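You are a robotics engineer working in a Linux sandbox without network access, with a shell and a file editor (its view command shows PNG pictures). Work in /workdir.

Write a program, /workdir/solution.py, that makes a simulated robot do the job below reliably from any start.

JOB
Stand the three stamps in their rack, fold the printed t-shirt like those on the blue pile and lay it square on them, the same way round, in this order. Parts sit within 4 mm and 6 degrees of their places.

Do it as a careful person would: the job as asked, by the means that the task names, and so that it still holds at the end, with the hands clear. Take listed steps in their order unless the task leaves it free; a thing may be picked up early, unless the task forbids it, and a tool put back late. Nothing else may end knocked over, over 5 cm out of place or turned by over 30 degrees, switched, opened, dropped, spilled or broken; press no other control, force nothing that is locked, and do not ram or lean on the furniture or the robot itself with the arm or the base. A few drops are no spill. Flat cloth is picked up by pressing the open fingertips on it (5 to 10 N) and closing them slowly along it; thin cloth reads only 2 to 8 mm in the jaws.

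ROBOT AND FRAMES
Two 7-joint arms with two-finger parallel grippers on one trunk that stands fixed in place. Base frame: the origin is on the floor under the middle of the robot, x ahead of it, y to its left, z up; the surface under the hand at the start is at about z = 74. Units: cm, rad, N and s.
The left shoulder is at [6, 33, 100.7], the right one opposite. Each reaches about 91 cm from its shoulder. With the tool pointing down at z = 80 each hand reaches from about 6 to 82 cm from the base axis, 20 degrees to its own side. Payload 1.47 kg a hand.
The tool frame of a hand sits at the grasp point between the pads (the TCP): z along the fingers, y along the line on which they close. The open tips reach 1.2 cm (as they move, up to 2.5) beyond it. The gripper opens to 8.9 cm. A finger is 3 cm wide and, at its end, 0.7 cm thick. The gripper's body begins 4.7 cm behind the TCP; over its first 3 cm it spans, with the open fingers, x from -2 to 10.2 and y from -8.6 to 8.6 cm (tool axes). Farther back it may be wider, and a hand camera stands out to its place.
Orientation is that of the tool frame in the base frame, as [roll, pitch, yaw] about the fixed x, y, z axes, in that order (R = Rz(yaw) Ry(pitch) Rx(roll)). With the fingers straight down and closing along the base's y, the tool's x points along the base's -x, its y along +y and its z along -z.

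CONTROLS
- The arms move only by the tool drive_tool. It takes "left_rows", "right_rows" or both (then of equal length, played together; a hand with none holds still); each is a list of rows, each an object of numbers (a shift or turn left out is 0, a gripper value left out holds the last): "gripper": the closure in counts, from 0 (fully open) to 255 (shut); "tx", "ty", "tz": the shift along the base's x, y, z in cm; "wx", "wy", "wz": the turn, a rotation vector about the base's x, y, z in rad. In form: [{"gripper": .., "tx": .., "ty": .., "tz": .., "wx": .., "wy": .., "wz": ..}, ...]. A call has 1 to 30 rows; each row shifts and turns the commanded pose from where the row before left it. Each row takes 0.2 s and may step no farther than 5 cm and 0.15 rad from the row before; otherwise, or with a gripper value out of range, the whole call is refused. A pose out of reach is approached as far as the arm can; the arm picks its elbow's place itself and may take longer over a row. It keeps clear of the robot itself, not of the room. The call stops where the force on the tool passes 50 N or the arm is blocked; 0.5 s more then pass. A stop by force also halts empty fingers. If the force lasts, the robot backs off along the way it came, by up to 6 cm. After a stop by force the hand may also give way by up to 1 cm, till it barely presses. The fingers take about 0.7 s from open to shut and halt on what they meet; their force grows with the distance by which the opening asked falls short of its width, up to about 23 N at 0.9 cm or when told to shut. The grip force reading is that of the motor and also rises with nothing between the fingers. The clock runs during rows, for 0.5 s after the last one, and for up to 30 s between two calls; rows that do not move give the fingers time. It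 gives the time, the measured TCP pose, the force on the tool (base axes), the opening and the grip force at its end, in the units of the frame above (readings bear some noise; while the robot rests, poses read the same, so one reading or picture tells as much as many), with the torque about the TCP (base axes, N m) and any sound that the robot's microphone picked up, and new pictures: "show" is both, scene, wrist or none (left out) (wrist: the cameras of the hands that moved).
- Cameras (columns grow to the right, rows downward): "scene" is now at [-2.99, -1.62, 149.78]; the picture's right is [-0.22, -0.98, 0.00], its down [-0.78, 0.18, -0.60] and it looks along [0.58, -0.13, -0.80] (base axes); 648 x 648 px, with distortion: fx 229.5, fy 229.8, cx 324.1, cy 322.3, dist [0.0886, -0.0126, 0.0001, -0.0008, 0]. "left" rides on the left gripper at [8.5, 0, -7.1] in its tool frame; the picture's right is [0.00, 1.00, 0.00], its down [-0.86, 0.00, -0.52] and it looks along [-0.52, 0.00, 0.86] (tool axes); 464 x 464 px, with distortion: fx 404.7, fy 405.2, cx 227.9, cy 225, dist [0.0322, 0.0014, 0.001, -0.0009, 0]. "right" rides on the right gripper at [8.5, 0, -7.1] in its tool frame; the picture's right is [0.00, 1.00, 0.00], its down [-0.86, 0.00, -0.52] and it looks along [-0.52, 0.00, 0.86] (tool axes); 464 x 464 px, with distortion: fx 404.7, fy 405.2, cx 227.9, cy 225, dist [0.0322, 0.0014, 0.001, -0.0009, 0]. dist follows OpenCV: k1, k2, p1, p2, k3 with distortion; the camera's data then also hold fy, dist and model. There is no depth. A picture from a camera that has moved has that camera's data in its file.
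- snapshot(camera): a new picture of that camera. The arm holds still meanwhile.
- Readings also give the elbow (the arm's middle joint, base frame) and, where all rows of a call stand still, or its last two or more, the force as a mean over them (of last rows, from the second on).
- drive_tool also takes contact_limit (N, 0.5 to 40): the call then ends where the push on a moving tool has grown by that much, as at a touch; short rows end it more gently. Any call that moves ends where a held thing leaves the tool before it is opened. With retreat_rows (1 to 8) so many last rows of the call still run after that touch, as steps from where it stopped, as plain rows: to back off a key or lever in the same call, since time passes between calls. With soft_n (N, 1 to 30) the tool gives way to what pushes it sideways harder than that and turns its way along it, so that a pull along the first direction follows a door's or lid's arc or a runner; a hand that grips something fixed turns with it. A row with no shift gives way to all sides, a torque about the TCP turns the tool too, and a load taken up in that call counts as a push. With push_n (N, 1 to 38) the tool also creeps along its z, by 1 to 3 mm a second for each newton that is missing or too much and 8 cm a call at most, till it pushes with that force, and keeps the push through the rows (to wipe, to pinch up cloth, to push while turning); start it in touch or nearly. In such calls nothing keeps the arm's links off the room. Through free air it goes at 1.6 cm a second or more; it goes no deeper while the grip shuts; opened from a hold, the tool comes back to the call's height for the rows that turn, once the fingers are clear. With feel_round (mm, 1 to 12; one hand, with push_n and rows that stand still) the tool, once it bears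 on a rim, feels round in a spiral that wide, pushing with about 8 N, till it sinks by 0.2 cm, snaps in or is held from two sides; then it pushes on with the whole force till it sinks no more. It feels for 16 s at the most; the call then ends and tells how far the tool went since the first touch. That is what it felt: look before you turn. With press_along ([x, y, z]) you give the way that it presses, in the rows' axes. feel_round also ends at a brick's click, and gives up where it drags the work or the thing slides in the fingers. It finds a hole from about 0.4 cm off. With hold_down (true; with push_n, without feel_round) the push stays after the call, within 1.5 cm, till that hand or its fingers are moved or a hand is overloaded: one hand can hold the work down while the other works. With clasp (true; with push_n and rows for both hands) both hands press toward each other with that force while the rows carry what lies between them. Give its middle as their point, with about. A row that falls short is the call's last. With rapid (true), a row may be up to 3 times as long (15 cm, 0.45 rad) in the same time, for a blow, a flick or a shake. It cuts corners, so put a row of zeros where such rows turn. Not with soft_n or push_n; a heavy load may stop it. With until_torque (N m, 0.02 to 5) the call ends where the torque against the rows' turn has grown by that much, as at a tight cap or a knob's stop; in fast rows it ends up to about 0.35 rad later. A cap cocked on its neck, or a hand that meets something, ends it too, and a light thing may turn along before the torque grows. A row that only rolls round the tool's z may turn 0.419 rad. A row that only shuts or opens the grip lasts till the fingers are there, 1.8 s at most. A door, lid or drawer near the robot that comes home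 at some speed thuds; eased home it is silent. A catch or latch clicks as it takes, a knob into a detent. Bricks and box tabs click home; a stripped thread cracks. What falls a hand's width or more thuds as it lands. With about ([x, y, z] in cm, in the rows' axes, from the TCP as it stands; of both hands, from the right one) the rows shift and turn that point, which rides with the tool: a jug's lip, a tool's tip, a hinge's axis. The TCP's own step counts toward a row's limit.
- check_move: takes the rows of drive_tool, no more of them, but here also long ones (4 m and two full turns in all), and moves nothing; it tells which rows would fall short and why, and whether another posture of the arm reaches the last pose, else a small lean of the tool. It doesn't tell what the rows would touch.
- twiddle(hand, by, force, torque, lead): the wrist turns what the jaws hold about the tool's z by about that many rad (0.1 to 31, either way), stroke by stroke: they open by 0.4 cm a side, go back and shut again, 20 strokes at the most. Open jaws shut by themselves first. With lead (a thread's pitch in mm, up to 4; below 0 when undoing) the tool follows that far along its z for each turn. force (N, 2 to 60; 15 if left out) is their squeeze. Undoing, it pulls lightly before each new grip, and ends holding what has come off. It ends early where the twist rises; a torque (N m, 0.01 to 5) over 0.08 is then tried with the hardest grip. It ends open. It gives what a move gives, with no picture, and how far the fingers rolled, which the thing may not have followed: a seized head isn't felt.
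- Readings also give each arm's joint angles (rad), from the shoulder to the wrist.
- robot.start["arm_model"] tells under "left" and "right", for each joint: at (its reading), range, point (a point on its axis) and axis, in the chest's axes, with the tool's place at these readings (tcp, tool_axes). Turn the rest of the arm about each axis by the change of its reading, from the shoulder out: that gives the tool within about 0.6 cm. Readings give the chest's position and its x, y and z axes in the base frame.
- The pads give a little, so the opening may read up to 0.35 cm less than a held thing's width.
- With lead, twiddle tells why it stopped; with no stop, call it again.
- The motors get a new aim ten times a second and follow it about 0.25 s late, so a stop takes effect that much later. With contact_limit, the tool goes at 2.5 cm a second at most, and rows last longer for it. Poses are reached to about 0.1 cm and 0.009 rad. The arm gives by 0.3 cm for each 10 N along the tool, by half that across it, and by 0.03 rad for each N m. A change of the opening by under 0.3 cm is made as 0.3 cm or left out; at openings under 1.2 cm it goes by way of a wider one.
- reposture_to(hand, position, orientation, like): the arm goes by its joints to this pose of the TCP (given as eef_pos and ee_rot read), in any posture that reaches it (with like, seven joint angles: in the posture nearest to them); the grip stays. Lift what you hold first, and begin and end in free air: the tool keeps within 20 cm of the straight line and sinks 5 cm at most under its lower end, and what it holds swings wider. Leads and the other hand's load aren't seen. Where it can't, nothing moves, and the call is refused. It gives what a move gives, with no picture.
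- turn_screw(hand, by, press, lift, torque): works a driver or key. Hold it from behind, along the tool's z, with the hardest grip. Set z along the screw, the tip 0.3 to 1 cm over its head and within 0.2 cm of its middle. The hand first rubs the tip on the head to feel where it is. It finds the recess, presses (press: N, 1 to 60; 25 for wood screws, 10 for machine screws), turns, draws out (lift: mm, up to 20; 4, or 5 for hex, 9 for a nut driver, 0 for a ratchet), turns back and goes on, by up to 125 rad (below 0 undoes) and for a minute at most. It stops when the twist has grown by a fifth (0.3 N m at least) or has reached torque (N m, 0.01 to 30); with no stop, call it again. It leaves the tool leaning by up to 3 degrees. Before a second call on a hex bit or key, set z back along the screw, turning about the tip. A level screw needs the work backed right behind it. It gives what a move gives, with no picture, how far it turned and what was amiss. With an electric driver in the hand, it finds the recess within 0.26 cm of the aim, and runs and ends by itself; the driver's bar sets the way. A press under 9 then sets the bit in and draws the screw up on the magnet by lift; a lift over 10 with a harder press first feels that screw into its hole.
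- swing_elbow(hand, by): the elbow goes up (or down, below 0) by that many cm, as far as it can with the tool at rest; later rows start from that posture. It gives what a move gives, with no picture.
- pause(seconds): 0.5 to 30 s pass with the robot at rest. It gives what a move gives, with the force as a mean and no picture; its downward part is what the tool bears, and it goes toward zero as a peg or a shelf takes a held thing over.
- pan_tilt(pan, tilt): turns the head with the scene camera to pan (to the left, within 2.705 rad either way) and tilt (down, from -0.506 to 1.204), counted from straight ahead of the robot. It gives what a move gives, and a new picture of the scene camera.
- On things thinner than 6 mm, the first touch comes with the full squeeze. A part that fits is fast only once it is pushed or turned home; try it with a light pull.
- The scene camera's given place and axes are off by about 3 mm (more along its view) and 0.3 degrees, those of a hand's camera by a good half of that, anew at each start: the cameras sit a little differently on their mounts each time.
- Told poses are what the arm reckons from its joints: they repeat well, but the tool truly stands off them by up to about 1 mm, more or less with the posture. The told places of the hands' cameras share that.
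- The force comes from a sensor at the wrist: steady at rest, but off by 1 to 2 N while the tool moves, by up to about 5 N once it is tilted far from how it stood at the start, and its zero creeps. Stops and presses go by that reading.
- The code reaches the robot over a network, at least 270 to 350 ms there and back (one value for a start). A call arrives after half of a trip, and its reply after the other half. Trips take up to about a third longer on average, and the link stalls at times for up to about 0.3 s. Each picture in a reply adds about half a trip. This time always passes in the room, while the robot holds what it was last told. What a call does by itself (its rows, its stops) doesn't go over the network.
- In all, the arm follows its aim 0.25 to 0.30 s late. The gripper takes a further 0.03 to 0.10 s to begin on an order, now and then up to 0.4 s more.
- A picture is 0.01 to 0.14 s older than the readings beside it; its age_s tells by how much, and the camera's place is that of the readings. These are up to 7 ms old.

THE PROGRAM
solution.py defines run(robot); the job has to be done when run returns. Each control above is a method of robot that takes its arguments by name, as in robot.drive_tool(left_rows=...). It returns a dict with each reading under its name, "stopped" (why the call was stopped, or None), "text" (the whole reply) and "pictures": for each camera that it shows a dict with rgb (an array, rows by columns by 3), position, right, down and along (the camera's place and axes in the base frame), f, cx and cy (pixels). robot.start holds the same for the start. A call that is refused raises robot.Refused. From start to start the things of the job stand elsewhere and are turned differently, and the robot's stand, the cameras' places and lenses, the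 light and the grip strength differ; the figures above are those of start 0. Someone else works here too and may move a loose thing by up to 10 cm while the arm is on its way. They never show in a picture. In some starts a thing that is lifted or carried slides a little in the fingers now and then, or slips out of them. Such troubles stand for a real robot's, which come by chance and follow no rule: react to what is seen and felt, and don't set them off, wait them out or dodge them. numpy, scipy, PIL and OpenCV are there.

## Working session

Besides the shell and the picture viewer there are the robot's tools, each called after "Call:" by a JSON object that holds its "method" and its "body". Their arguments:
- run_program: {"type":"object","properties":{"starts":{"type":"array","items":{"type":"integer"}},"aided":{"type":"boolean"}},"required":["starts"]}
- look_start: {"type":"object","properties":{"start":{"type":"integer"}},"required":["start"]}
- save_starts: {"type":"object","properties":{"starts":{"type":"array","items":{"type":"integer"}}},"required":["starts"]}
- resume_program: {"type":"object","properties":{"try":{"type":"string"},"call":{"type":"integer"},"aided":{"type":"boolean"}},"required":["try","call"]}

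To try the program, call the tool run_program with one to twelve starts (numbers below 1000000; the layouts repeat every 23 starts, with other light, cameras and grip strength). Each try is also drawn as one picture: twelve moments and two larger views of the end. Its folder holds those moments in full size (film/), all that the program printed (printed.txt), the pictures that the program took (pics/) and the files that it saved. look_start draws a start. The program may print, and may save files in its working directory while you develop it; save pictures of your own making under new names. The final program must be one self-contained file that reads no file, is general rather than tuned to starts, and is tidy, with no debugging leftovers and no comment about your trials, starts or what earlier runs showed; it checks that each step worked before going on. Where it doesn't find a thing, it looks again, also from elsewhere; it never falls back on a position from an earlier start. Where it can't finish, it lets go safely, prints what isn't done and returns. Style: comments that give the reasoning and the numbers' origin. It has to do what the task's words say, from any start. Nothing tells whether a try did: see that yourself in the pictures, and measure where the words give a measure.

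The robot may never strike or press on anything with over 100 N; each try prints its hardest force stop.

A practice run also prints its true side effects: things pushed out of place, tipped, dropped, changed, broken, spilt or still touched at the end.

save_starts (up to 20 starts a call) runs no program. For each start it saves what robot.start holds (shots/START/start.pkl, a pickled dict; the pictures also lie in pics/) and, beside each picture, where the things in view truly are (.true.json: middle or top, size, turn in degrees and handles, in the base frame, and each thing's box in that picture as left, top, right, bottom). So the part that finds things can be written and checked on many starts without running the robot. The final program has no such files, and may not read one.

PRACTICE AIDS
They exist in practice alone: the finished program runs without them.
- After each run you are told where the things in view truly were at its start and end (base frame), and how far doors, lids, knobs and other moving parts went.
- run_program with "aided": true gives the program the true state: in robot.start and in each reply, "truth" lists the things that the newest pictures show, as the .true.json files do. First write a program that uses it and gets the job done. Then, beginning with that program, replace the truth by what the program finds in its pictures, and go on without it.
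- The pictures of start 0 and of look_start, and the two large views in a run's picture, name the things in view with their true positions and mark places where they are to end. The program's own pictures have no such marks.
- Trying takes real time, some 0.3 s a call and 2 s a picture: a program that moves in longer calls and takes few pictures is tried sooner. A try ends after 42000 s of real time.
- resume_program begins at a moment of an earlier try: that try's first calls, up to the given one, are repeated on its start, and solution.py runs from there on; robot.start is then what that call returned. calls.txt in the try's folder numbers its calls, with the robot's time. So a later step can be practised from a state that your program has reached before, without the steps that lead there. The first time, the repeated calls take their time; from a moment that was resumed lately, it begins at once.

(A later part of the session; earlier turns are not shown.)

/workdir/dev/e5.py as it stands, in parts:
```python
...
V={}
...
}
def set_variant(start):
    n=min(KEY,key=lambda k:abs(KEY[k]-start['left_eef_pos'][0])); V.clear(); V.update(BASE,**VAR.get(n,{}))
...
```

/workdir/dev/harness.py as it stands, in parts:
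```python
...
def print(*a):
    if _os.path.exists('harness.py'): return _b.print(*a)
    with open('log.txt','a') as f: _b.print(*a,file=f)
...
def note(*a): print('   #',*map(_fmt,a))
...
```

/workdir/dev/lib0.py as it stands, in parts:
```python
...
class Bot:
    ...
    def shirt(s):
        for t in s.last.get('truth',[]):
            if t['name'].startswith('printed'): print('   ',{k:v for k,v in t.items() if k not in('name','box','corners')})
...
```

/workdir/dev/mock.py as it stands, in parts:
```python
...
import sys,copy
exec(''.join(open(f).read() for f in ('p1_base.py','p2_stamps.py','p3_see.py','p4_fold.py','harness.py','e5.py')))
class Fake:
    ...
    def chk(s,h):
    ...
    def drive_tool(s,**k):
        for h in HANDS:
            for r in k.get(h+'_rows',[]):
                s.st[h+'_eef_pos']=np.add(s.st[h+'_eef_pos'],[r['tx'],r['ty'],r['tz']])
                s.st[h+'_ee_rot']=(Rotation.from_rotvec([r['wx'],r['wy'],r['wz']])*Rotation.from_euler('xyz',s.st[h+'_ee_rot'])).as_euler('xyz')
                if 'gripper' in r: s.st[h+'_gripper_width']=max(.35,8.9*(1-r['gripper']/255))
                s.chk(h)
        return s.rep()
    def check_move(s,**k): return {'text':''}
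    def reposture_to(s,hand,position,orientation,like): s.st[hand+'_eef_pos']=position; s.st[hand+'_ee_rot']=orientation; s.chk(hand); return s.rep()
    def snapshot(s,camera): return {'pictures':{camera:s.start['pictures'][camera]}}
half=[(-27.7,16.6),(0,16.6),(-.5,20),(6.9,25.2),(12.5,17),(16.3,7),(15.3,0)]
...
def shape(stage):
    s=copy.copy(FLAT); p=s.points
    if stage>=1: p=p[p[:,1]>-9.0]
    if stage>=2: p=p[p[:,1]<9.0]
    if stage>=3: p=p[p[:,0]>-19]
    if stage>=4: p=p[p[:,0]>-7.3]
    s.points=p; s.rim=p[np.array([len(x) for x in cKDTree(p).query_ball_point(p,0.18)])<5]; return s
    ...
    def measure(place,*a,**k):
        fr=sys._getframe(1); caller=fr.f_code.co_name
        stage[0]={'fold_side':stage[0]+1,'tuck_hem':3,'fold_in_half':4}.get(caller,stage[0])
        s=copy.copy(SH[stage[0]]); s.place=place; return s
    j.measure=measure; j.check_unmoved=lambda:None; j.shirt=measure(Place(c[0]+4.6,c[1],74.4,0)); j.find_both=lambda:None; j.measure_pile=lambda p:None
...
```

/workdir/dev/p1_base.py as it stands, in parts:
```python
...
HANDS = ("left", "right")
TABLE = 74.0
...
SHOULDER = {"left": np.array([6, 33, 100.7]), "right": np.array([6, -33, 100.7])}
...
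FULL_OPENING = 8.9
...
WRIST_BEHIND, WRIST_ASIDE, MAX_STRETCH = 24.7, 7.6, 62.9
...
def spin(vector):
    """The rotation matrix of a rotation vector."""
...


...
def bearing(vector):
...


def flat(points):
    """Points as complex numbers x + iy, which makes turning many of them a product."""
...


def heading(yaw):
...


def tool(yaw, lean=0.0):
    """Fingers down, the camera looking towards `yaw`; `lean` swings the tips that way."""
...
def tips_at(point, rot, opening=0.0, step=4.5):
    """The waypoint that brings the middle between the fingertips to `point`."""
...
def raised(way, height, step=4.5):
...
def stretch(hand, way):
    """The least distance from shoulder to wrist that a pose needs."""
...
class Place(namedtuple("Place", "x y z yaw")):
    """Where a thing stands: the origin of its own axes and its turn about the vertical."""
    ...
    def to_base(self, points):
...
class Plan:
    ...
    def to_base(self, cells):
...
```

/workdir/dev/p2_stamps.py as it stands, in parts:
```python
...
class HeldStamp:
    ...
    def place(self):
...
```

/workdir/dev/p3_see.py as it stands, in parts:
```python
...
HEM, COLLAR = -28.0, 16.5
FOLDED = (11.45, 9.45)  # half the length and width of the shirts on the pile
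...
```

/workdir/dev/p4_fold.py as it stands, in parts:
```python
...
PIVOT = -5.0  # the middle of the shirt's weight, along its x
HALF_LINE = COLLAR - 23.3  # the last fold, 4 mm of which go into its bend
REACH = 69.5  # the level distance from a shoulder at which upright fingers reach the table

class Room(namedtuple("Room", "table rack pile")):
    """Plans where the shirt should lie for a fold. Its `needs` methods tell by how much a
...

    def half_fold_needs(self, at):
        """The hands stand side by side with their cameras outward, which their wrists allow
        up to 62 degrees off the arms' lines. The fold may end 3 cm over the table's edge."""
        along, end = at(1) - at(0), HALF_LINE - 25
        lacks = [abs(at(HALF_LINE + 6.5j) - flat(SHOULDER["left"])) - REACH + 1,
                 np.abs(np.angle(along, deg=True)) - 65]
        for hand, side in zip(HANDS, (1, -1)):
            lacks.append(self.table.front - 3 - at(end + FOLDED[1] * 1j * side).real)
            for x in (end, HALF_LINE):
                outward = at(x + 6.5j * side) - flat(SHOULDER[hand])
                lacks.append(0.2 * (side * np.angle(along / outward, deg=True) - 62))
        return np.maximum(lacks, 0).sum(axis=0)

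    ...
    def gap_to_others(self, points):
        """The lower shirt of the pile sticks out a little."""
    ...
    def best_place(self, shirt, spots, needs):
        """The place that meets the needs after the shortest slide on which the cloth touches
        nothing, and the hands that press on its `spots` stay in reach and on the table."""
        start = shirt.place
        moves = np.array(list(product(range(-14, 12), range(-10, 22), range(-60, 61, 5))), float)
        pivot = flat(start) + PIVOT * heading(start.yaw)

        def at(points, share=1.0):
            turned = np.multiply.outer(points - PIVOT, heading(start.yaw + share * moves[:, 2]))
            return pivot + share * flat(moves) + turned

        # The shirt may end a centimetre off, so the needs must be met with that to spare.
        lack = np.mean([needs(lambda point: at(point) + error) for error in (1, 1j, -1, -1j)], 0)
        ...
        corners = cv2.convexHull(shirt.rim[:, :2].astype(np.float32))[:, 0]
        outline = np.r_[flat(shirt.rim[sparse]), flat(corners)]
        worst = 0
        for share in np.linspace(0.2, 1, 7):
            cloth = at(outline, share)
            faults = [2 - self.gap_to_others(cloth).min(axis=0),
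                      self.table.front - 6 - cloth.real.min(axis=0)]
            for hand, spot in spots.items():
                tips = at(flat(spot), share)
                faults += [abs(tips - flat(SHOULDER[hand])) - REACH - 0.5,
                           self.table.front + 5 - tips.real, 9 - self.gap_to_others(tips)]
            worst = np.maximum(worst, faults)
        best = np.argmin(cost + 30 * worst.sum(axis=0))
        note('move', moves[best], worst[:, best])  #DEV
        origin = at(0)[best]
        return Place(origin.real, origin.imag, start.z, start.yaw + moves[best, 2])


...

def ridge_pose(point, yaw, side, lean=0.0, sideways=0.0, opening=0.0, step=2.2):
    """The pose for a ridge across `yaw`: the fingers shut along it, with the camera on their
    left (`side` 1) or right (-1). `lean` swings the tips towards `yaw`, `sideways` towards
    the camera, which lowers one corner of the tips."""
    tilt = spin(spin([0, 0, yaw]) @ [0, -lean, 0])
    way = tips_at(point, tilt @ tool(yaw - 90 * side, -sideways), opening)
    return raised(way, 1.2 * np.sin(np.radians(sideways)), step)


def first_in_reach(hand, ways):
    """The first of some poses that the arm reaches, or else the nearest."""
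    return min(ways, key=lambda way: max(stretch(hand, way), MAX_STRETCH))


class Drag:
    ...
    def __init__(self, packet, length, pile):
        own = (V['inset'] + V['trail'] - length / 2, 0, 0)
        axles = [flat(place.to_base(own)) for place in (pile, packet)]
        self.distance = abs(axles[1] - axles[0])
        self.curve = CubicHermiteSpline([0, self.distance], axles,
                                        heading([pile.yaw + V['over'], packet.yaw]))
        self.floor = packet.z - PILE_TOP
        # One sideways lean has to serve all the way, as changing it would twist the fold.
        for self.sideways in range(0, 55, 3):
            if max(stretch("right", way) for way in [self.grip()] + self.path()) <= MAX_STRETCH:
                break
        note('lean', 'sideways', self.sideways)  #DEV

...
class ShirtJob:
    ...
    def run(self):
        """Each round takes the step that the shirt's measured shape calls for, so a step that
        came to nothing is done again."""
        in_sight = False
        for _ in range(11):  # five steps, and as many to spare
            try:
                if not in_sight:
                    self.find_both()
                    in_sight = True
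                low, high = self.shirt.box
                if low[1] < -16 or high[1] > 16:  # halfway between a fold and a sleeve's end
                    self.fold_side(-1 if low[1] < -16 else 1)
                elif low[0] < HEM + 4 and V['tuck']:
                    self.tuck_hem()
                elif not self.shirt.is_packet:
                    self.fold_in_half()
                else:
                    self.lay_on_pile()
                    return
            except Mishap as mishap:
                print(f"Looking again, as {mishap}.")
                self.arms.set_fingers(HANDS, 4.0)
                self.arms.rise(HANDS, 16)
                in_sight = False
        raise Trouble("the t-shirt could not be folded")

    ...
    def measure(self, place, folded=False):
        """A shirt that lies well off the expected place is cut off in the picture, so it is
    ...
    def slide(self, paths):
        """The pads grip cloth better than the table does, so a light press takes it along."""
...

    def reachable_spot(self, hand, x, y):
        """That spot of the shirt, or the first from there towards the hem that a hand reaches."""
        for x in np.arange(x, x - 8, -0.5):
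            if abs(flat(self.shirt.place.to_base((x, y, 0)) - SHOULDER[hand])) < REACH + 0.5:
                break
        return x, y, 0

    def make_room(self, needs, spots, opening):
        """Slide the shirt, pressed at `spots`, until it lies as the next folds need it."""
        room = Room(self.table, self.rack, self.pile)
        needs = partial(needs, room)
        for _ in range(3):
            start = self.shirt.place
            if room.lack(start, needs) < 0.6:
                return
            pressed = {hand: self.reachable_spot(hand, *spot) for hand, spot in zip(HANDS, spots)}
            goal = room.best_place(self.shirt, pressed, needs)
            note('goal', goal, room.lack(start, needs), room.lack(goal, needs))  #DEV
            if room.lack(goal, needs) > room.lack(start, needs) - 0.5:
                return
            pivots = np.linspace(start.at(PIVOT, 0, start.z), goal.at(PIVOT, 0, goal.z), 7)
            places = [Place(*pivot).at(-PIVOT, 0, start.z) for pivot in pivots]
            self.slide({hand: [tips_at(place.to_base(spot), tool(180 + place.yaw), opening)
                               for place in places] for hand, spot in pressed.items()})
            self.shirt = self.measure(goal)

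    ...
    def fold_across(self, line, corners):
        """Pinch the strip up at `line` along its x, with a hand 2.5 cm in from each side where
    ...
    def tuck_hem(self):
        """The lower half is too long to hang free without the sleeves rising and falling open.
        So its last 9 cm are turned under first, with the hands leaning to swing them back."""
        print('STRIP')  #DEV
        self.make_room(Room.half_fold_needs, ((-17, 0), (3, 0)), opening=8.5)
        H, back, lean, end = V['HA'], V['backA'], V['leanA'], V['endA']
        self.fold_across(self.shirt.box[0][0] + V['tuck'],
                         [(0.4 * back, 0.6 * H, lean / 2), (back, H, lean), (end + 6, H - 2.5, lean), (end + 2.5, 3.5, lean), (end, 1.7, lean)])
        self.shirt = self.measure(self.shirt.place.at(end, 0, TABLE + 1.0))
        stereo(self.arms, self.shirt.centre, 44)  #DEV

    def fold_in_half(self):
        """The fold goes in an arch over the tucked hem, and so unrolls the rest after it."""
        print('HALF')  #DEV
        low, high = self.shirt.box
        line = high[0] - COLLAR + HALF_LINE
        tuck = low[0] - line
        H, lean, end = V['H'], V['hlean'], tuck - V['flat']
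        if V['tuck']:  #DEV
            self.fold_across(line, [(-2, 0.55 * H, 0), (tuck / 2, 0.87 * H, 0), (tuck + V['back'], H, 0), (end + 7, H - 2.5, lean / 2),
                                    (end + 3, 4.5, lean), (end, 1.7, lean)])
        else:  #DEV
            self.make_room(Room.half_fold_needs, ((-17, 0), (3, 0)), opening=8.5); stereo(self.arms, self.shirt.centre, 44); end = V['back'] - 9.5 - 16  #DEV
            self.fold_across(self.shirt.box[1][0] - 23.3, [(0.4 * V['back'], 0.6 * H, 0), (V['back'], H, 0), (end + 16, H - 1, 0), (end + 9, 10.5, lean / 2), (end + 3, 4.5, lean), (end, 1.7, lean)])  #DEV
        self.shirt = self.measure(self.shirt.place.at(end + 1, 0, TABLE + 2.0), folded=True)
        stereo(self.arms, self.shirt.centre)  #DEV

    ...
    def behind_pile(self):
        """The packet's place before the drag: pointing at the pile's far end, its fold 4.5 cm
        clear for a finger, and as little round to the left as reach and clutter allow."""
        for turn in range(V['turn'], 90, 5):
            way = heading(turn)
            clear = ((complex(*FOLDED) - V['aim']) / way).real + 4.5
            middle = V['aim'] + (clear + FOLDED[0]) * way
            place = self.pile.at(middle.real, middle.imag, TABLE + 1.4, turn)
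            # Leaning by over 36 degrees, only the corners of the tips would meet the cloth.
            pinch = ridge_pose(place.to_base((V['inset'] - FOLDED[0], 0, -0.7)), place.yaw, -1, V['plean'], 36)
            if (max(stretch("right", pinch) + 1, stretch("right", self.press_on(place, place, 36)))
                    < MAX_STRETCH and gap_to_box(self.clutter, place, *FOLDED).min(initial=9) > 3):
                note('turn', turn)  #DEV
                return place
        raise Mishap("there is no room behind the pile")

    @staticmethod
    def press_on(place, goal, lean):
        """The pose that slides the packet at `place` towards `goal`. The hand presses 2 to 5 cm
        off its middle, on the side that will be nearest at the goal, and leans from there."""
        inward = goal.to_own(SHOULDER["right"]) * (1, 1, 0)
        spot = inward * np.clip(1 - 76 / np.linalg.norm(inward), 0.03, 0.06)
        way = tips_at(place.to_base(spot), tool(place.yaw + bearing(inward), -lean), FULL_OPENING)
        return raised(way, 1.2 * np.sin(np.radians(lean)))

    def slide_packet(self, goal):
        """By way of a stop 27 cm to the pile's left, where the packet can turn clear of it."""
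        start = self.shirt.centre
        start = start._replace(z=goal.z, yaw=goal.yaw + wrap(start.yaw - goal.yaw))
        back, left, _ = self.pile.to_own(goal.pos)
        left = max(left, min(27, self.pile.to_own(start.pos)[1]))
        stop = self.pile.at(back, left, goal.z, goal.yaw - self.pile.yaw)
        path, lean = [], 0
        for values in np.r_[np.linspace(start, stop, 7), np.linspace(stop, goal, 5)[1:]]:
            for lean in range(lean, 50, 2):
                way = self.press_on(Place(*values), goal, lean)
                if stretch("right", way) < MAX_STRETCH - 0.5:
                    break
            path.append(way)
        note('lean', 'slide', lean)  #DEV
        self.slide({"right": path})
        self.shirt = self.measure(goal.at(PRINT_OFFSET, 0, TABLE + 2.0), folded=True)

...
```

View /workdir/dev/a.png

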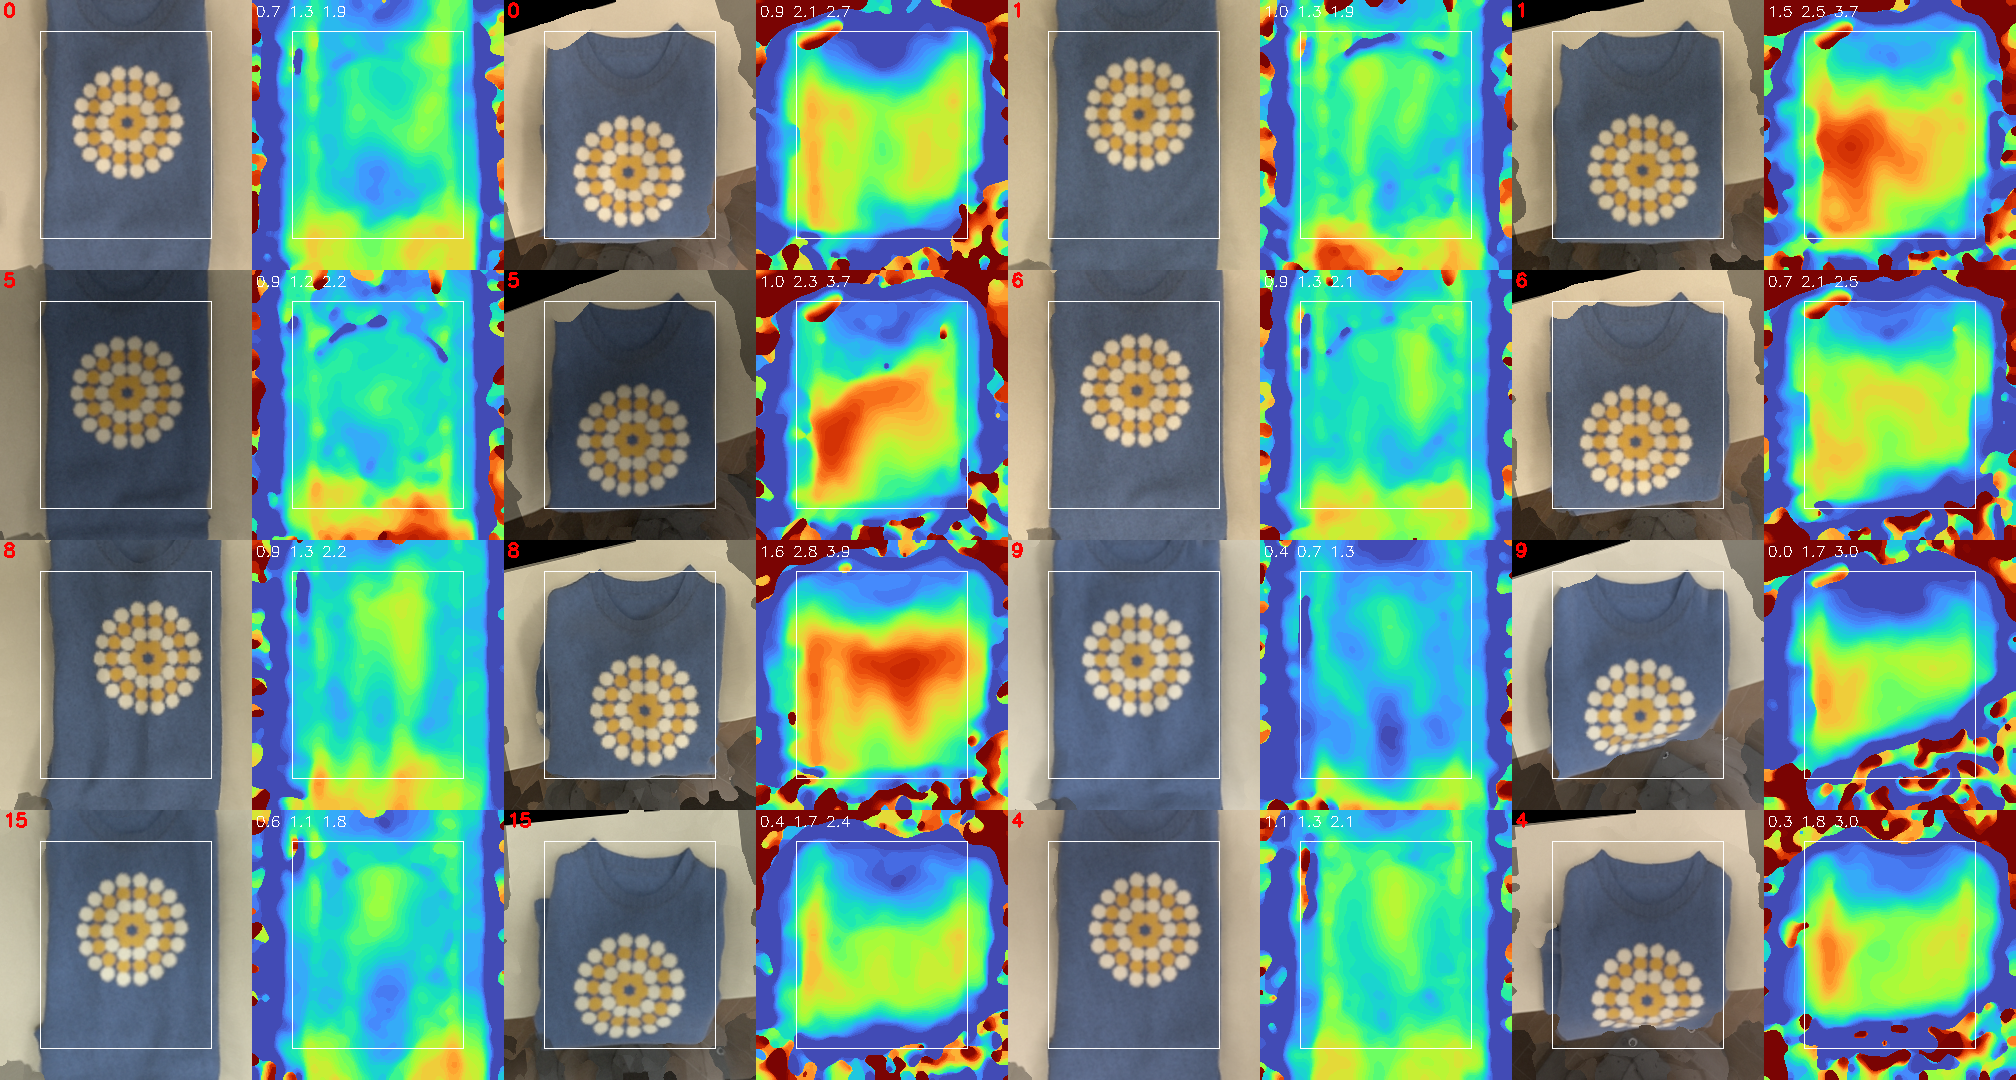

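```bash
cd /workdir/dev; cp p4_fold.py p4_v017.py; python - <<'E'
s=open('p4_fold.py').read()
def rep(a,b):
    global s
    assert s.count(a)==1,(s.count(a),a)
    s=s.replace(a,b)
rep('''HALF_LINE = COLLAR - 23.3  # the last fold, 4 mm of which go into its bend
''','''HALF_LINE = COLLAR - 22.4  # the last fold, whose bend adds 0.7 cm to the packet's length
TUCK_DRAW = 3.8  # how far tucking the hem draws the whole shirt that way
''')
rep('''    def half_fold_needs(self, at):
        """The hands stand side by side with their cameras outward, which their wrists allow
        up to 62 degrees off the arms' lines. The fold may end 3 cm over the table's edge."""
        along, end = at(1) - at(0), HALF_LINE - 25
        lacks = [abs(at(HALF_LINE + 6.5j) - flat(SHOULDER["left"])) - REACH + 1,
                 np.abs(np.angle(along, deg=True)) - 65]
        for hand, side in zip(HANDS, (1, -1)):
            lacks.append(self.table.front - 3 - at(end + FOLDED[1] * 1j * side).real)
            for x in (end, HALF_LINE):
                outward = at(x + 6.5j * side) - flat(SHOULDER[hand])
                lacks.append(0.2 * (side * np.angle(along / outward, deg=True) - 62))
''','''    def half_fold_needs(self, at, draw=0.0, overhang=0.0):
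        """The hands stand side by side with their cameras outward, which their wrists allow
        up to 62 degrees off the arms' lines. They carry the fold 24.5 cm towards the table's
        edge, and a packet that hangs 7 cm over that slides off."""
        along, line = at(1) - at(0), HALF_LINE - draw
        end = line - 24.5
        lacks = [np.abs(np.angle(along, deg=True)) - 65]
        for hand, side in zip(HANDS, (1, -1)):
            lacks.append(self.table.front - overhang - at(end + FOLDED[1] * 1j * side).real)
            for x in (end, line):
                outward = at(x + 6.5j * side) - flat(SHOULDER[hand])
                lacks += [abs(outward) - REACH + 0.5,
                          0.2 * (side * np.angle(along / outward, deg=True) - 62)]
''')
rep('''        own = (V['inset'] + V['trail'] - length / 2, 0, 0)
        axles = [flat(place.to_base(own)) for place in (pile, packet)]
        self.distance = abs(axles[1] - axles[0])
        self.curve = CubicHermiteSpline([0, self.distance], axles,
                                        heading([pile.yaw + V['over'], packet.yaw]))
''','''        pinched = (V['inset'] - length / 2, 0, 0)
        backs = heading([pile.yaw + V['over'], packet.yaw])
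        axles = flat([place.to_base(pinched) for place in (pile, packet)]) + V['trail'] * backs
        self.distance = abs(axles[1] - axles[0])
        self.curve = CubicHermiteSpline([0, self.distance], axles, backs)
''')
rep('''        self.make_room(Room.half_fold_needs, ((-17, 0), (3, 0)), opening=8.5)
        H, back''','''        self.make_room(partial(Room.half_fold_needs, draw=TUCK_DRAW), ((-24.5, 0), (-5, 0)), 8.5)
        H, back''')
rep('''        low, high = self.shirt.box
        line = high[0] - COLLAR + HALF_LINE
''','''        self.make_room(partial(Room.half_fold_needs, overhang=3), ((-16.5, 0), (3, 0)), 8.5)
        low, high = self.shirt.box
        line = high[0] - COLLAR + HALF_LINE
''')
a=s.index("        if V['tuck']:  #DEV"); b=s.index("        self.shirt = self.measure(self.shirt.place.at(end + 1, 0, TABLE + 2.0)")
s=s[:a]+'''        self.fold_across(line, [(-2, 0.55 * H, 0), (tuck / 2, 0.87 * H, 0), (tuck + V['back'], H, 0), (end + 7, H - V['sink'], lean / 2),
                                (end + 3, 4.5, lean), (end, 1.7, lean)])
'''+s[b:]
rep(" and V['tuck']:",":")
open('p4_fold.py','w').write(s)
s=open('e5.py').read()
a=s.index('BASE='); b=s.index('def set_variant')
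s=s[:a]+'''BASE=dict(top1=19,in1=-15,end1=3,top2=16,in2=-15.5,end=.5,taper=0,line=8.8,
  tuck=9,HA=10,backA=8,leanA=40,endA=-2,apinch=4.5, H=13.5,back=3,flat=10.5,sink=3,hinset=2.2,hpinch=5,hlean=20,
  turn=20,aim=10,plean=8,inset=1.3,tpinch=5.5,trail=17,over=4,up=8,lean=25,slack=3.7,short=.8,ropen=3.5,lean2=0)
OLD=dict(top1=17,in1=-12,end1=4.5)
VAR={2:OLD,7:dict(OLD,H=14.5,back=4),12:OLD,13:dict(H=14.5,back=4),17:dict(OLD,hpinch=4),20:dict(hpinch=4,H=14),22:dict(hlean=35,sink=4)}
'''+s[b:]
open('e5.py','w').write(s)
s=open('mock.py').read().replace("p[:,0]>-19]","p[:,0]>-19.6]").replace("s.place=place; return s","s.place=place.at(-1.8*(caller=='tuck_hem'),0,place.z); return s")
open('mock.py','w').write(s)
E
nproc; for i in $(seq 0 22); do echo $i; done | xargs -P 8 -I{} sh -c 'python mock.py {} > /tmp/mock{}.txt 2>&1'; for i in $(seq 0 22); do cat /tmp/mock$i.txt | sed '/PACKET/,$d' | grep -v STEREO | sed -e 's/\[0.0, 0.0, 0.0, 0.0, 0.0, 0.0, 0.0, 0.0\]//; s/   # //; s/\.0\b//g' | tr '\n' ' ' | cut -c1-420; echo; grep -h "TROUBLE\|Error" /tmp/mock$i.txt; done
```

```text
2
start 0 move [-1, -4, -55] [3.36, 0, 0, 0, 0.38, 0, 0, 0] goal [61.57, -28.1, 74.4, -55] 34.49 0 STRIP move [8, 13, 35]  goal [69.35, -14.14, 75, -20] 13.37 0 HALF 

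start 1 move [1, 2, -45]  goal [59.24, -16.54, 74.4, -45] 20.56 0 STRIP move [6, -2, 25]  goal [64.63, -18.48, 75, -20] 10.29 0 HALF 

start 2 move [-7, 18, -60] [0.04, 0.12, 0, 0, 0, 0, 0, 0] goal [60.2, -1.33, 74.4, -60] 40.3 6.01 move [-2, -9, -20]  goal [56.57, -10.92, 74.4, -80] 6.01 0.23 STRIP move [11, -7, 60]  goal [67.46, -15.4, 75, -20] 41.67 5.71 move [7, 9, 5]  goal [74.59, -5.99, 75, -15] 5.71 0 HALF 

start 3 move [-4, 0, -60] [1.96, 0, 0, 0, 0.18, 0, 0, 0] goal [63.2, -19.33, 74.4, -60] 40.3 1.61 move [0, -4, -5] [1.78, 0, 0, 0, 0, 0, 0, 0] goal [62.81, -23.53, 74.4, -65] 1.61 0 STRIP move [11, 15, 50]  goal [74.26, -6.35, 75, -15] 18.23 0 HALF 

start 4 move [-3, 4, -60]  goal [64.2, -25.33, 74.4, -60] 55.32 2.21 move [-1, 3, -10]  goal [62.41, -22.7, 74.4, -70] 2.21 0 STRIP move [11, 12, 60]  goal [74.27, -7.72, 75, -10] 25.33 0 HALF 

start 5 move [-4, 7, -60] [2.57, 0, 0, 0, 0, 0, 0, 0] goal [63.2, -7.33, 74.4, -60] 36.34 3.94 move [-3, -6, -30] [0.62, 0, 0, 0, 0, 0, 0, 0] goal [57.7, -14, 74.4, -90] 3.94 0 STRIP move [11, 3, 60]  goal [70.53, -8.5, 75, -30] 53.23 4.94 move [3, 0, 15]  goal [74.03, -7.29, 75, -15] 4.94 0 HALF 

start 6 move [-4, 5, -60]  goal [63.2, -19.33, 74.4, -60] 47.39 1.61 move [0, 0, -10]  goal [62.41, -19.7, 74.4, -70] 1.61 0 STRIP move [11, 10, 55]  goal [74.18, -7.15, 75, -15] 24.58 0 HALF 

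start 7 move [-1, 4, -55]  goal [61.57, -30.1, 74.4, -55] 51.91 0 STRIP move [9, 15, 35]  goal [69.12, -15, 75, -20] 14.73 0 HALF 

start 8 move [1, 10, -45]  goal [59.24, -13.54, 74.4, -45] 26.37 0 STRIP move [6, -5, 25]  goal [64.63, -18.48, 75, -20] 11.94 0 HALF 

start 9 move [-4, 10, -60]  goal [63.2, -14.33, 74.4, -60] 47.39 2.34 move [0, 0, -10]  goal [62.41, -14.7, 74.4, -70] 2.34 0 STRIP move [11, 5, 55]  goal [74.18, -7.15, 75, -15] 24.43 0 HALF 

start 10 move [-2, 6, -60]  goal [60.2, -13.33, 74.4, -60] 27.76 0 STRIP move [9, -2, 40]  goal [69.23, -13.96, 75, -20] 16.47 0 HALF 

start 11 move [-6, 8, -60]  goal [66.2, -26.33, 74.4, -60] 77.92 6.69 move [-1, 9, -15]  goal [63.99, -17.83, 74.4, -75] 6.69 0.37 STRIP move [10, 8, 60]  goal [75.11, -6.94, 75, -15] 32.81 3.67 move [1, -2, 20] [0, 0, 0, 0, 0, 0.04, 0, 0] goal [76.27, -7.21, 75, 5] 3.67 2.49 move [0, 1, 0]  goal [76.27, -6.21, 75, 5] 2.49 2.21 HALF 

start 12 move [-6, 8, -60]  goal [66.2, -26.33, 74.4, -60] 77.92 6.19 move [-2, 11, -20]  goal [62.57, -15.92, 74.4, -80] 6.19 0 STRIP move [11, 2, 60] [0, 0, 0, 0, 0.18, 0, 0, 0] goal [73.46, -11.4, 75, -20] 38.44 5.65 move [3, 1, 20] [0, 0, 0, 0, 0, 0.11, 0, 0] goal [76.76, -8.69, 75, 0] 5.65 1.96 move [0, 1, 0]  goal [76.76, -7.69, 75, 0] 1.96 1.46 HALF move [-1, 3, 0] [0, 0, 0, 0, 0, 0.01, 0, 0] goal [71.96, -5.6

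start 13 move [-1, 7, -55] [0.06, 0, 0, 0, 0, 0, 0, 0] goal [61.57, -27.1, 74.4, -55] 51.91 0 STRIP move [9, 13, 35]  goal [70.35, -13.14, 75, -20] 13.65 0 HALF 

start 14 move [-6, 8, -60]  goal [66.2, -26.33, 74.4, -60] 77.92 5.19 move [-1, 9, -15]  goal [63.99, -17.83, 74.4, -75] 5.19 0 STRIP move [11, 5, 60] [0, 0, 0, 0, 0.24, 0, 0, 0] goal [76.11, -9.94, 75, -15] 32.81 3.32 move [0, 1, 15] [0, 0, 0, 0, 0, 0.04, 0, 0] goal [76.29, -7.65, 75, 0] 3.32 0.55 HALF 

start 15 move [0, 5, -50]  goal [57.91, -8.83, 74.4, -50] 17.64 0 STRIP move [7, -3, 35]  goal [64.61, -10.9, 75, -15] 14.99 0 HALF 

start 16 move [-1, 4, -60]  goal [61.2, -20.33, 74.4, -60] 34.49 0 STRIP move [9, 6, 40]  goal [70.23, -12.96, 75, -20] 13.71 0 HALF 

start 17 move [-5, 2, -60] [3.52, 0, 0, 0, 0.08, 0, 0, 0] goal [62.2, -12.33, 74.4, -60] 36.34 2.75 move [-3, -6, -20] [1.41, 0, 0, 0, 0, 0, 0, 0] goal [57.57, -18.92, 74.4, -80] 2.75 0 STRIP move [11, 14, 60] [0.06, 0, 0, 0, 0, 0, 0, 0] goal [68.46, -2.4, 75, -20] 38.47 6.74 move [6, -4, 5]  goal [74.59, -5.99, 75, -15] 6.74 0 HALF 

start 18 move [-1, 2, -60]  goal [61.2, -27.33, 74.4, -60] 42.79 0 STRIP move [9, 13, 40]  goal [70.23, -12.96, 75, -20] 15.23 0 HALF 

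start 19 move [-7, 4, -60]  goal [65.2, -25.33, 74.4, -60] 68.07 5.71 move [-1, 13, -20]  goal [62.57, -12.92, 74.4, -80] 5.71 0 STRIP move [11, 3, 60]  goal [74.94, -7.14, 75, -20] 38.74 3.02 move [1, -2, 20] [0, 0, 0, 0, 0, 0.07, 0, 0] goal [76.24, -7.43, 75, 0] 3.02 0.92 move [0, 1, 0]  goal [76.24, -6.43, 75, 0] 0.92 0.52 HALF 

start 20 move [-2, 7, -60] [0.17, 0, 0, 0, 0.03, 0, 0, 0] goal [60.2, -7.33, 74.4, -60] 25.6 0.13 STRIP move [10, 0, 45]  goal [70.36, -5.54, 75, -15] 19.34 0 HALF 

start 21 move [-2, 11, -60] [0.28, 0, 0, 0, 0, 0, 0, 0] goal [60.2, -13.33, 74.4, -60] 34.49 0 STRIP move [10, -1, 40]  goal [70.23, -12.96, 75, -20] 17.02 0 HALF 

start 22 move [-1, 1, -60]  goal [61.2, -23.33, 74.4, -60] 34.49 0 STRIP move [9, 9, 40]  goal [70.23, -12.96, 75, -20] 14.27 0 HALF 
```

```bash
cd /workdir/dev; python - <<'E'
s=open('p4_fold.py').read()
def rep(a,b):
    global s
    assert s.count(a)==1,(s.count(a),a)
    s=s.replace(a,b)
rep('range(-14, 12)','range(-14, 18)')
rep('''                tips = at(flat(spot), share)
                faults += [abs(tips - flat(SHOULDER[hand])) - REACH - 0.5,
                           self.table.front + 5 - tips.real, 9 - self.gap_to_others(tips)]
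''','''                # By leaning, a hand can bring its wrist 12 cm nearer to the hem.
                tips, leaned = wrists = at(flat(spot) - np.array([0, 12]), share)
                faults += [abs(wrists - flat(SHOULDER[hand])).min(axis=0) - REACH,
                           self.table.front + 5 - tips.real, 9 - self.gap_to_others(tips)]
''')
rep('''                tips, leaned = wrists = at(flat(spot) - np.array([0, 12]), share)
''','''                tips, wrists = at(flat(spot), share), at(flat(spot) - np.array([0, 12]), share)
''')
rep('''def ridge_pose(point, yaw, side, lean=0.0, sideways=0.0, opening=0.0, step=2.2):
    """The pose for a ridge across `yaw`: the fingers shut along it, with the camera on their
    left (`side` 1) or right (-1). `lean` swings the tips towards `yaw`, `sideways` towards
    the camera, which lowers one corner of the tips."""
    tilt = spin(spin([0, 0, yaw]) @ [0, -lean, 0])
    way = tips_at(point, tilt @ tool(yaw - 90 * side, -sideways), opening)
    return raised(way, 1.2 * np.sin(np.radians(sideways)), step)


def first_in_reach(hand, ways):
    """The first of some poses that the arm reaches, or else the nearest."""
    return min(ways, key=lambda way: max(stretch(hand, way), MAX_STRETCH))
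''','''def corner_at(point, rot, opening, step=2.2):
    """Like `tips_at`, but for the height of the tips' lower corners, 1.2 cm from their middle."""
    return raised(tips_at(point, rot, opening), 1.2 * abs(rot[2, 0]), step)


def ridge_pose(point, yaw, side, lean=0.0, sideways=0.0, opening=0.0, step=2.2):
    """The pose for a ridge across `yaw`: the fingers shut along it, with the camera on their
    left (`side` 1) or right (-1). `lean` swings the tips towards `yaw`, `sideways` towards
    the camera."""
    tilt = spin(spin([0, 0, yaw]) @ [0, -lean, 0])
    return corner_at(point, tilt @ tool(yaw - 90 * side, -sideways), opening, step)


def first_in_reach(hand, ways, spare=0.0):
    """The first of some poses that the arm reaches, or else the nearest."""
    return min(ways, key=lambda way: max(stretch(hand, way), MAX_STRETCH - spare))


def press_pose(hand, point, yaw, opening, most=50):
    """A hand pressing on `point`, its wrist leaning towards `yaw` as little as its reach needs."""
    return first_in_reach(hand, [corner_at(point, tool(yaw, -lean), opening)
                                 for lean in range(0, most + 1, 2)], spare=0.5)
''')
a=s.index("    def reachable_spot"); b=s.index("    def make_room")
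s=s[:a]+s[b:]
rep('''        needs = partial(needs, room)
''','''        needs = partial(needs, room)
        pressed = {hand: (*spot, 0) for hand, spot in zip(HANDS, spots)}
''')
rep('''            pressed = {hand: self.reachable_spot(hand, *spot) for hand, spot in zip(HANDS, spots)}
''','')
rep('''tips_at(place.to_base(spot), tool(180 + place.yaw), opening)''','''press_pose(hand, place.to_base(spot), place.yaw + 180, opening)''')
rep('''draw=TUCK_DRAW), ((-24.5, 0), (-5, 0)), 8.5)''','''draw=TUCK_DRAW), ((-24, 2), (3, 0)), 8.5)''')
rep('''def half_fold_needs(self, at, draw=0.0, overhang=0.0)''','''def half_fold_needs(self, at, draw=0.0, overhang=1.0)''')
rep('''overhang=3), ((-16.5, 0), (3, 0)), 8.5)''','''overhang=4), ((-17, 2), (3, 0)), 8.5)''')
rep('''stretch("right", self.press_on(place, place, 36)))''','''stretch("right", self.press_on(place, place, most=36)))''')
rep('''    def press_on(place, goal, lean):''','''    def press_on(place, goal, most=50):''')
rep('''        way = tips_at(place.to_base(spot), tool(place.yaw + bearing(inward), -lean), FULL_OPENING)
        return raised(way, 1.2 * np.sin(np.radians(lean)))
''','''        return press_pose("right", place.to_base(spot), place.yaw + bearing(inward),
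                          FULL_OPENING, most)
''')
a=s.index("        path, lean = [], 0"); b=s.index('        self.slide({"right": path})')
s=s[:a]+'''        route = np.r_[np.linspace(start, stop, 7), np.linspace(stop, goal, 5)[1:]]
        path = [self.press_on(Place(*place), goal) for place in route]
        note('lean', 'slide', np.degrees(np.arccos(-path[-1].rot[2, 2] * .99999)))  #DEV
'''+s[b:]
open('p4_fold.py','w').write(s)
s=open('mock.py').read()
s=s.replace('''                s.chk(h)
        return s.rep()''','''                s.chk(h)
        if k.get('push_n')==4 and 'left_rows' in k:
            W={h:np.array(s.st[h+'_eef_pos'])-24.7*Rotation.from_euler('xyz',s.st[h+'_ee_rot']).as_matrix()[:,2] for h in HANDS}; r=flat(SHOULDER['right']); z=(flat(W['left'])-r)/(flat(W['right'])-r)*abs(flat(W['right'])-r)
            print('rows',len(k['left_rows']),'aside %.0f back %.0f'%(z.imag,abs(flat(W['right'])-r)-z.real))
        return s.rep()''')
open('mock.py','w').write(s)
E
cat > mockall.sh <<'E'
for i in $(seq 0 22); do echo $i; done | xargs -P 2 -n 12 sh -c 'python mock.py "$@" > /tmp/mock$1.txt 2>&1' _
cat /tmp/mock0.txt /tmp/mock12.txt | grep -v "STEREO\|beside\|HALF\|PACKET\|lies on" | sed -e 's/\[0.0, 0.0, 0.0, 0.0, 0.0, 0.0, 0.0, 0.0\]//; s/   # //; s/\.0\b//g; s/, 0, 0, 0//g; s/, 7[45][.4]*,/,/;s/, /,/g' | tr '\n' ' ' | sed 's/start/\nstart/g' | cut -c1-520
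E
sh mockall.sh
```

```text
start 0 move [-1,-4,-55] [3.36,0.38] goal [61.57,-28.1,-55] 34.49 0 rows 17 aside 32 back -4 STRIP move [7,11,35]  goal [68.35,-16.14,-20] 12.73 0 rows 17 aside 17 back 21 turn 20 lean slide 14 lean sideways 0 
start 1 move [1,2,-45]  goal [59.24,-16.54,-45] 20.56 0 rows 17 aside 32 back -5 STRIP move [5,-2,25]  goal [63.63,-18.48,-20] 9.29 0 rows 11 aside 16 back 22 turn 35 lean slide 6.01 lean sideways 0 
start 2 move [-7,18,-60] [0.04,0.12] goal [60.2,-1.33,-60] 40.3 6.01 rows 23 aside 23 back -23 move [-2,-9,-20]  goal [56.57,-10.92,-80] 6.01 0.23 rows 16 aside 16 back -28 STRIP move [17,0,60]  goal [73.46,-8.4,-20] 41.25 0.07 rows 21 aside 15 back 14 turn 20 lean slide 14 lean sideways 0 
start 3 move [-4,0,-60] [1.96,0.18] goal [63.2,-19.33,-60] 40.3 1.61 rows 17 aside 30 back -13 move [-3,-5,-30] [1.3,0] goal [57.7,-25,-90] 1.61 0 rows 13 aside 30 back -28 STRIP move [12,12,60]  goal [71.53,-10.5,-30] 54.36 2.83 rows 23 aside 20 back 14 move [1,0,15]  goal [73.03,-9.29,-15] 2.83 0 rows 11 aside 15 back 17 turn 20 lean slide 30 lean sideways 24 
start 4 move [-3,4,-60]  goal [64.2,-25.33,-60] 55.32 2.21 rows 17 aside 31 back -9 move [0,0,-10]  goal [63.41,-25.7,-70] 2.21 0 rows 11 aside 32 back -14 STRIP move [10,16,55]  goal [74.18,-7.15,-15] 26.63 0 rows 23 aside 14 back 14 turn 20 lean slide 18 lean sideways 9 
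start 5 move [-4,7,-60] [2.57,0] goal [63.2,-7.33,-60] 36.34 3.94 rows 17 aside 26 back -20 move [3,-7,-25] [0.43,0] goal [64.14,-14.98,-85] 3.94 0 rows 18 aside 27 back -30 STRIP move [7,4,60] [0.02,0] goal [72.74,-8.33,-25] 47.74 1.64 rows 17 aside 17 back 13 move [1,1,10]  goal [74.04,-6.51,-15] 1.64 0 rows 11 aside 14 back 14 turn 20 lean slide 14 lean sideways 0 
start 6 move [-4,5,-60]  goal [63.2,-19.33,-60] 47.39 1.61 rows 17 aside 30 back -13 move [0,0,-10]  goal [62.41,-19.7,-70] 1.61 0 rows 11 aside 27 back -19 STRIP move [10,8,55]  goal [73.18,-9.15,-15] 24.58 0 rows 17 aside 14 back 16 turn 20 lean slide 24 lean sideways 12 
start 7 move [-1,4,-55]  goal [61.57,-30.1,-55] 51.91 0 rows 17 aside 32 back -3 STRIP move [8,14,35]  goal [68.12,-16,-20] 13.73 0 rows 17 aside 17 back 21 turn 20 lean slide 20 lean sideways 9 
start 8 move [1,10,-45]  goal [59.24,-13.54,-45] 26.37 0 rows 18 aside 32 back -7 STRIP move [5,0,30]  goal [63.76,-13.06,-15] 10.94 0 rows 11 aside 16 back 22 turn 20 lean slide 0.26 lean sideways 0 
start 9 move [-4,10,-60]  goal [63.2,-14.33,-60] 47.39 2.34 rows 21 aside 28 back -16 move [0,0,-10]  goal [62.41,-14.7,-70] 2.34 0 rows 11 aside 24 back -22 STRIP move [10,4,55]  goal [73.18,-8.15,-15] 24.43 0 rows 17 aside 14 back 16 turn 20 lean slide 8 lean sideways 0 
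start 10 move [-2,6,-60]  goal [60.2,-13.33,-60] 27.76 0 rows 17 aside 28 back -17 STRIP move [8,-3,40]  goal [68.23,-14.96,-20] 16.47 0 rows 17 aside 17 back 21 turn 20 lean slide 2.02 lean sideways 0 
start 11 move [-4,5,-60]  goal [68.2,-29.33,-60] 77.92 6.73 rows 17 aside 36 back -4 move [-3,4,-20]  goal [63.57,-25.92,-80] 6.73 0 rows 11 aside 37 back -19 STRIP move [12,17,60]  goal [76.94,-6.14,-20] 42.38 2.34 rows 23 aside 12 back 9 move [0,2,20]  goal [77.24,-2.43,0] 2.34 0 rows 11 aside 8 back 12 turn 65 lean slide 30 lean sideways 36 
start 12 move [-4,5,-60]  goal [68.2,-29.33,-60] 77.92 6.23 rows 17 aside 36 back -4 move [-3,4,-20]  goal [63.57,-25.92,-80] 6.23 0 rows 11 aside 37 back -19 STRIP move [13,18,60]  goal [76.46,-5.4,-20] 41.62 1.69 rows 23 aside 12 back 9 move [0,0,20]  goal [76.76,-3.69,0] 1.69 0 rows 11 aside 8 back 13 turn 60 lean slide 28 lean sideways 33 
start 13 move [-1,7,-55] [0.06,0] goal [61.57,-27.1,-55] 51.91 0 rows 17 aside 32 back -5 STRIP move [7,10,35]  goal [68.35,-16.14,-20] 12.65 0 rows 17 aside 17 back 21 turn 20 lean slide 0.26 lean sideways 0 
start 14 move [-5,8,-60]  goal [67.2,-26.33,-60] 77.92 5.19 rows 19 aside 34 back -7 move [-2,0,-15]  goal [63.99,-26.83,-75] 5.19 0 rows 11 aside 35 back -15 STRIP move [11,20,60]  goal [76.11,-3.94,-15] 35.06 0.17 rows 23 aside 12 back 10 turn 20 lean slide 22 lean sideways 12 
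start 15 move [0,5,-50]  goal [57.91,-8.83,-50] 17.64 0 rows 17 aside 29 back -14 STRIP move [5,0,40]  goal [62.71,-7.48,-10] 14.46 0 rows 14 aside 16 back 22 turn 20 lean slide 0.26 lean sideways 0 
start 16 move [-1,4,-60]  goal [61.2,-20.33,-60] 34.49 0 rows 17 aside 30 back -12 STRIP move [8,5,40]  goal [69.23,-13.96,-20] 13.71 0 rows 17 aside 17 back 21 turn 20 lean slide 0.26 lean sideways 0 
start 17 move [-5,2,-60] [3.52,0.08] goal [62.2,-12.33,-60] 36.34 2.75 rows 17 aside 28 back -17 move [-3,-6,-20] [1.41,0] goal [57.57,-18.92,-80] 2.75 0 rows 11 aside 21 back -25 STRIP move [17,15,60] [0.1,0] goal [74.46,-1.4,-20] 38.47 1.1 rows 23 aside 13 back 8 move [0,0,5]  goal [74.59,-0.99,-15] 1.1 0 rows 11 aside 12 back 10 turn 20 lean slide 12 lean sideways 0 
start 18 move [-1,2,-60]  goal [61.2,-27.33,-60] 42.79 0 rows 17 aside 32 back -8 STRIP move [8,11,40]  goal [69.23,-14.96,-20] 15.23 0 rows 17 aside 17 back 21 turn 35 lean slide 26 lean sideways 18 
start 19 move [-5,2,-60]  goal [67.2,-27.33,-60] 68.07 5.69 rows 17 aside 35 back -6 move [-2,2,-20]  goal [63.57,-25.92,-80] 5.69 0 rows 11 aside 37 back -19 STRIP move [11,19,60]  goal [75.94,-4.14,-20] 42.38 1.15 rows 23 aside 12 back 8 move [1,0,15] [0,0,0.01,0,0] goal [77.22,-2.87,-5] 1.15 0 rows 11 aside 9 back 11 turn 60 lean slide 34 lean sideways 33 
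start 20 move [-2,7,-60] [0.17,0.03] goal [60.2,-7.33,-60] 25.6 0.13 rows 18 aside 26 back -20 STRIP move [9,-1,45]  goal [69.36,-6.54,-15] 18.34 0 rows 17 aside 17 back 19 turn 50 lean slide 26 lean sideways 18 
start 21 move [-2,11,-60] [0.28,0] goal [60.2,-13.33,-60] 34.49 0 rows 22 aside 28 back -17 STRIP move [9,-2,40]  goal [69.23,-13.96,-20] 16.47 0 rows 17 aside 17 back 21 turn 20 lean slide 8 lean sideways 0 
start 22 move [-1,1,-60]  goal [61.2,-23.33,-60] 34.49 0 rows 17 aside 31 back -11 STRIP move [8,7,40]  goal [69.23,-14.96,-20] 14.27 0 rows 17 aside 17 back 21 turn 20 lean slide 28 lean sideways 21 
```

```bash
cd /workdir/dev; sed -i 's/((-24, 2), (3, 0)), 8.5)/((-24, 4), (3, 0)), 8)/; s/((-17, 2), (3, 0)), 8.5)/((-17, 4), (3, 0)), 8)/' p4_fold.py; python mock.py 11 19 | grep "rows\|!!"; cat p1_base.py p2_stamps.py p3_see.py p4_fold.py harness.py e5.py > ../solution.py; python -c "import ast;ast.parse(open('../solution.py').read())"
```

```text
rows 17 aside 36 back -4
rows 11 aside 37 back -19
rows 23 aside 13 back 7
rows 11 aside 10 back 11
rows 17 aside 35 back -6
rows 11 aside 37 back -19
rows 23 aside 14 back 7
rows 11 aside 11 back 10
```

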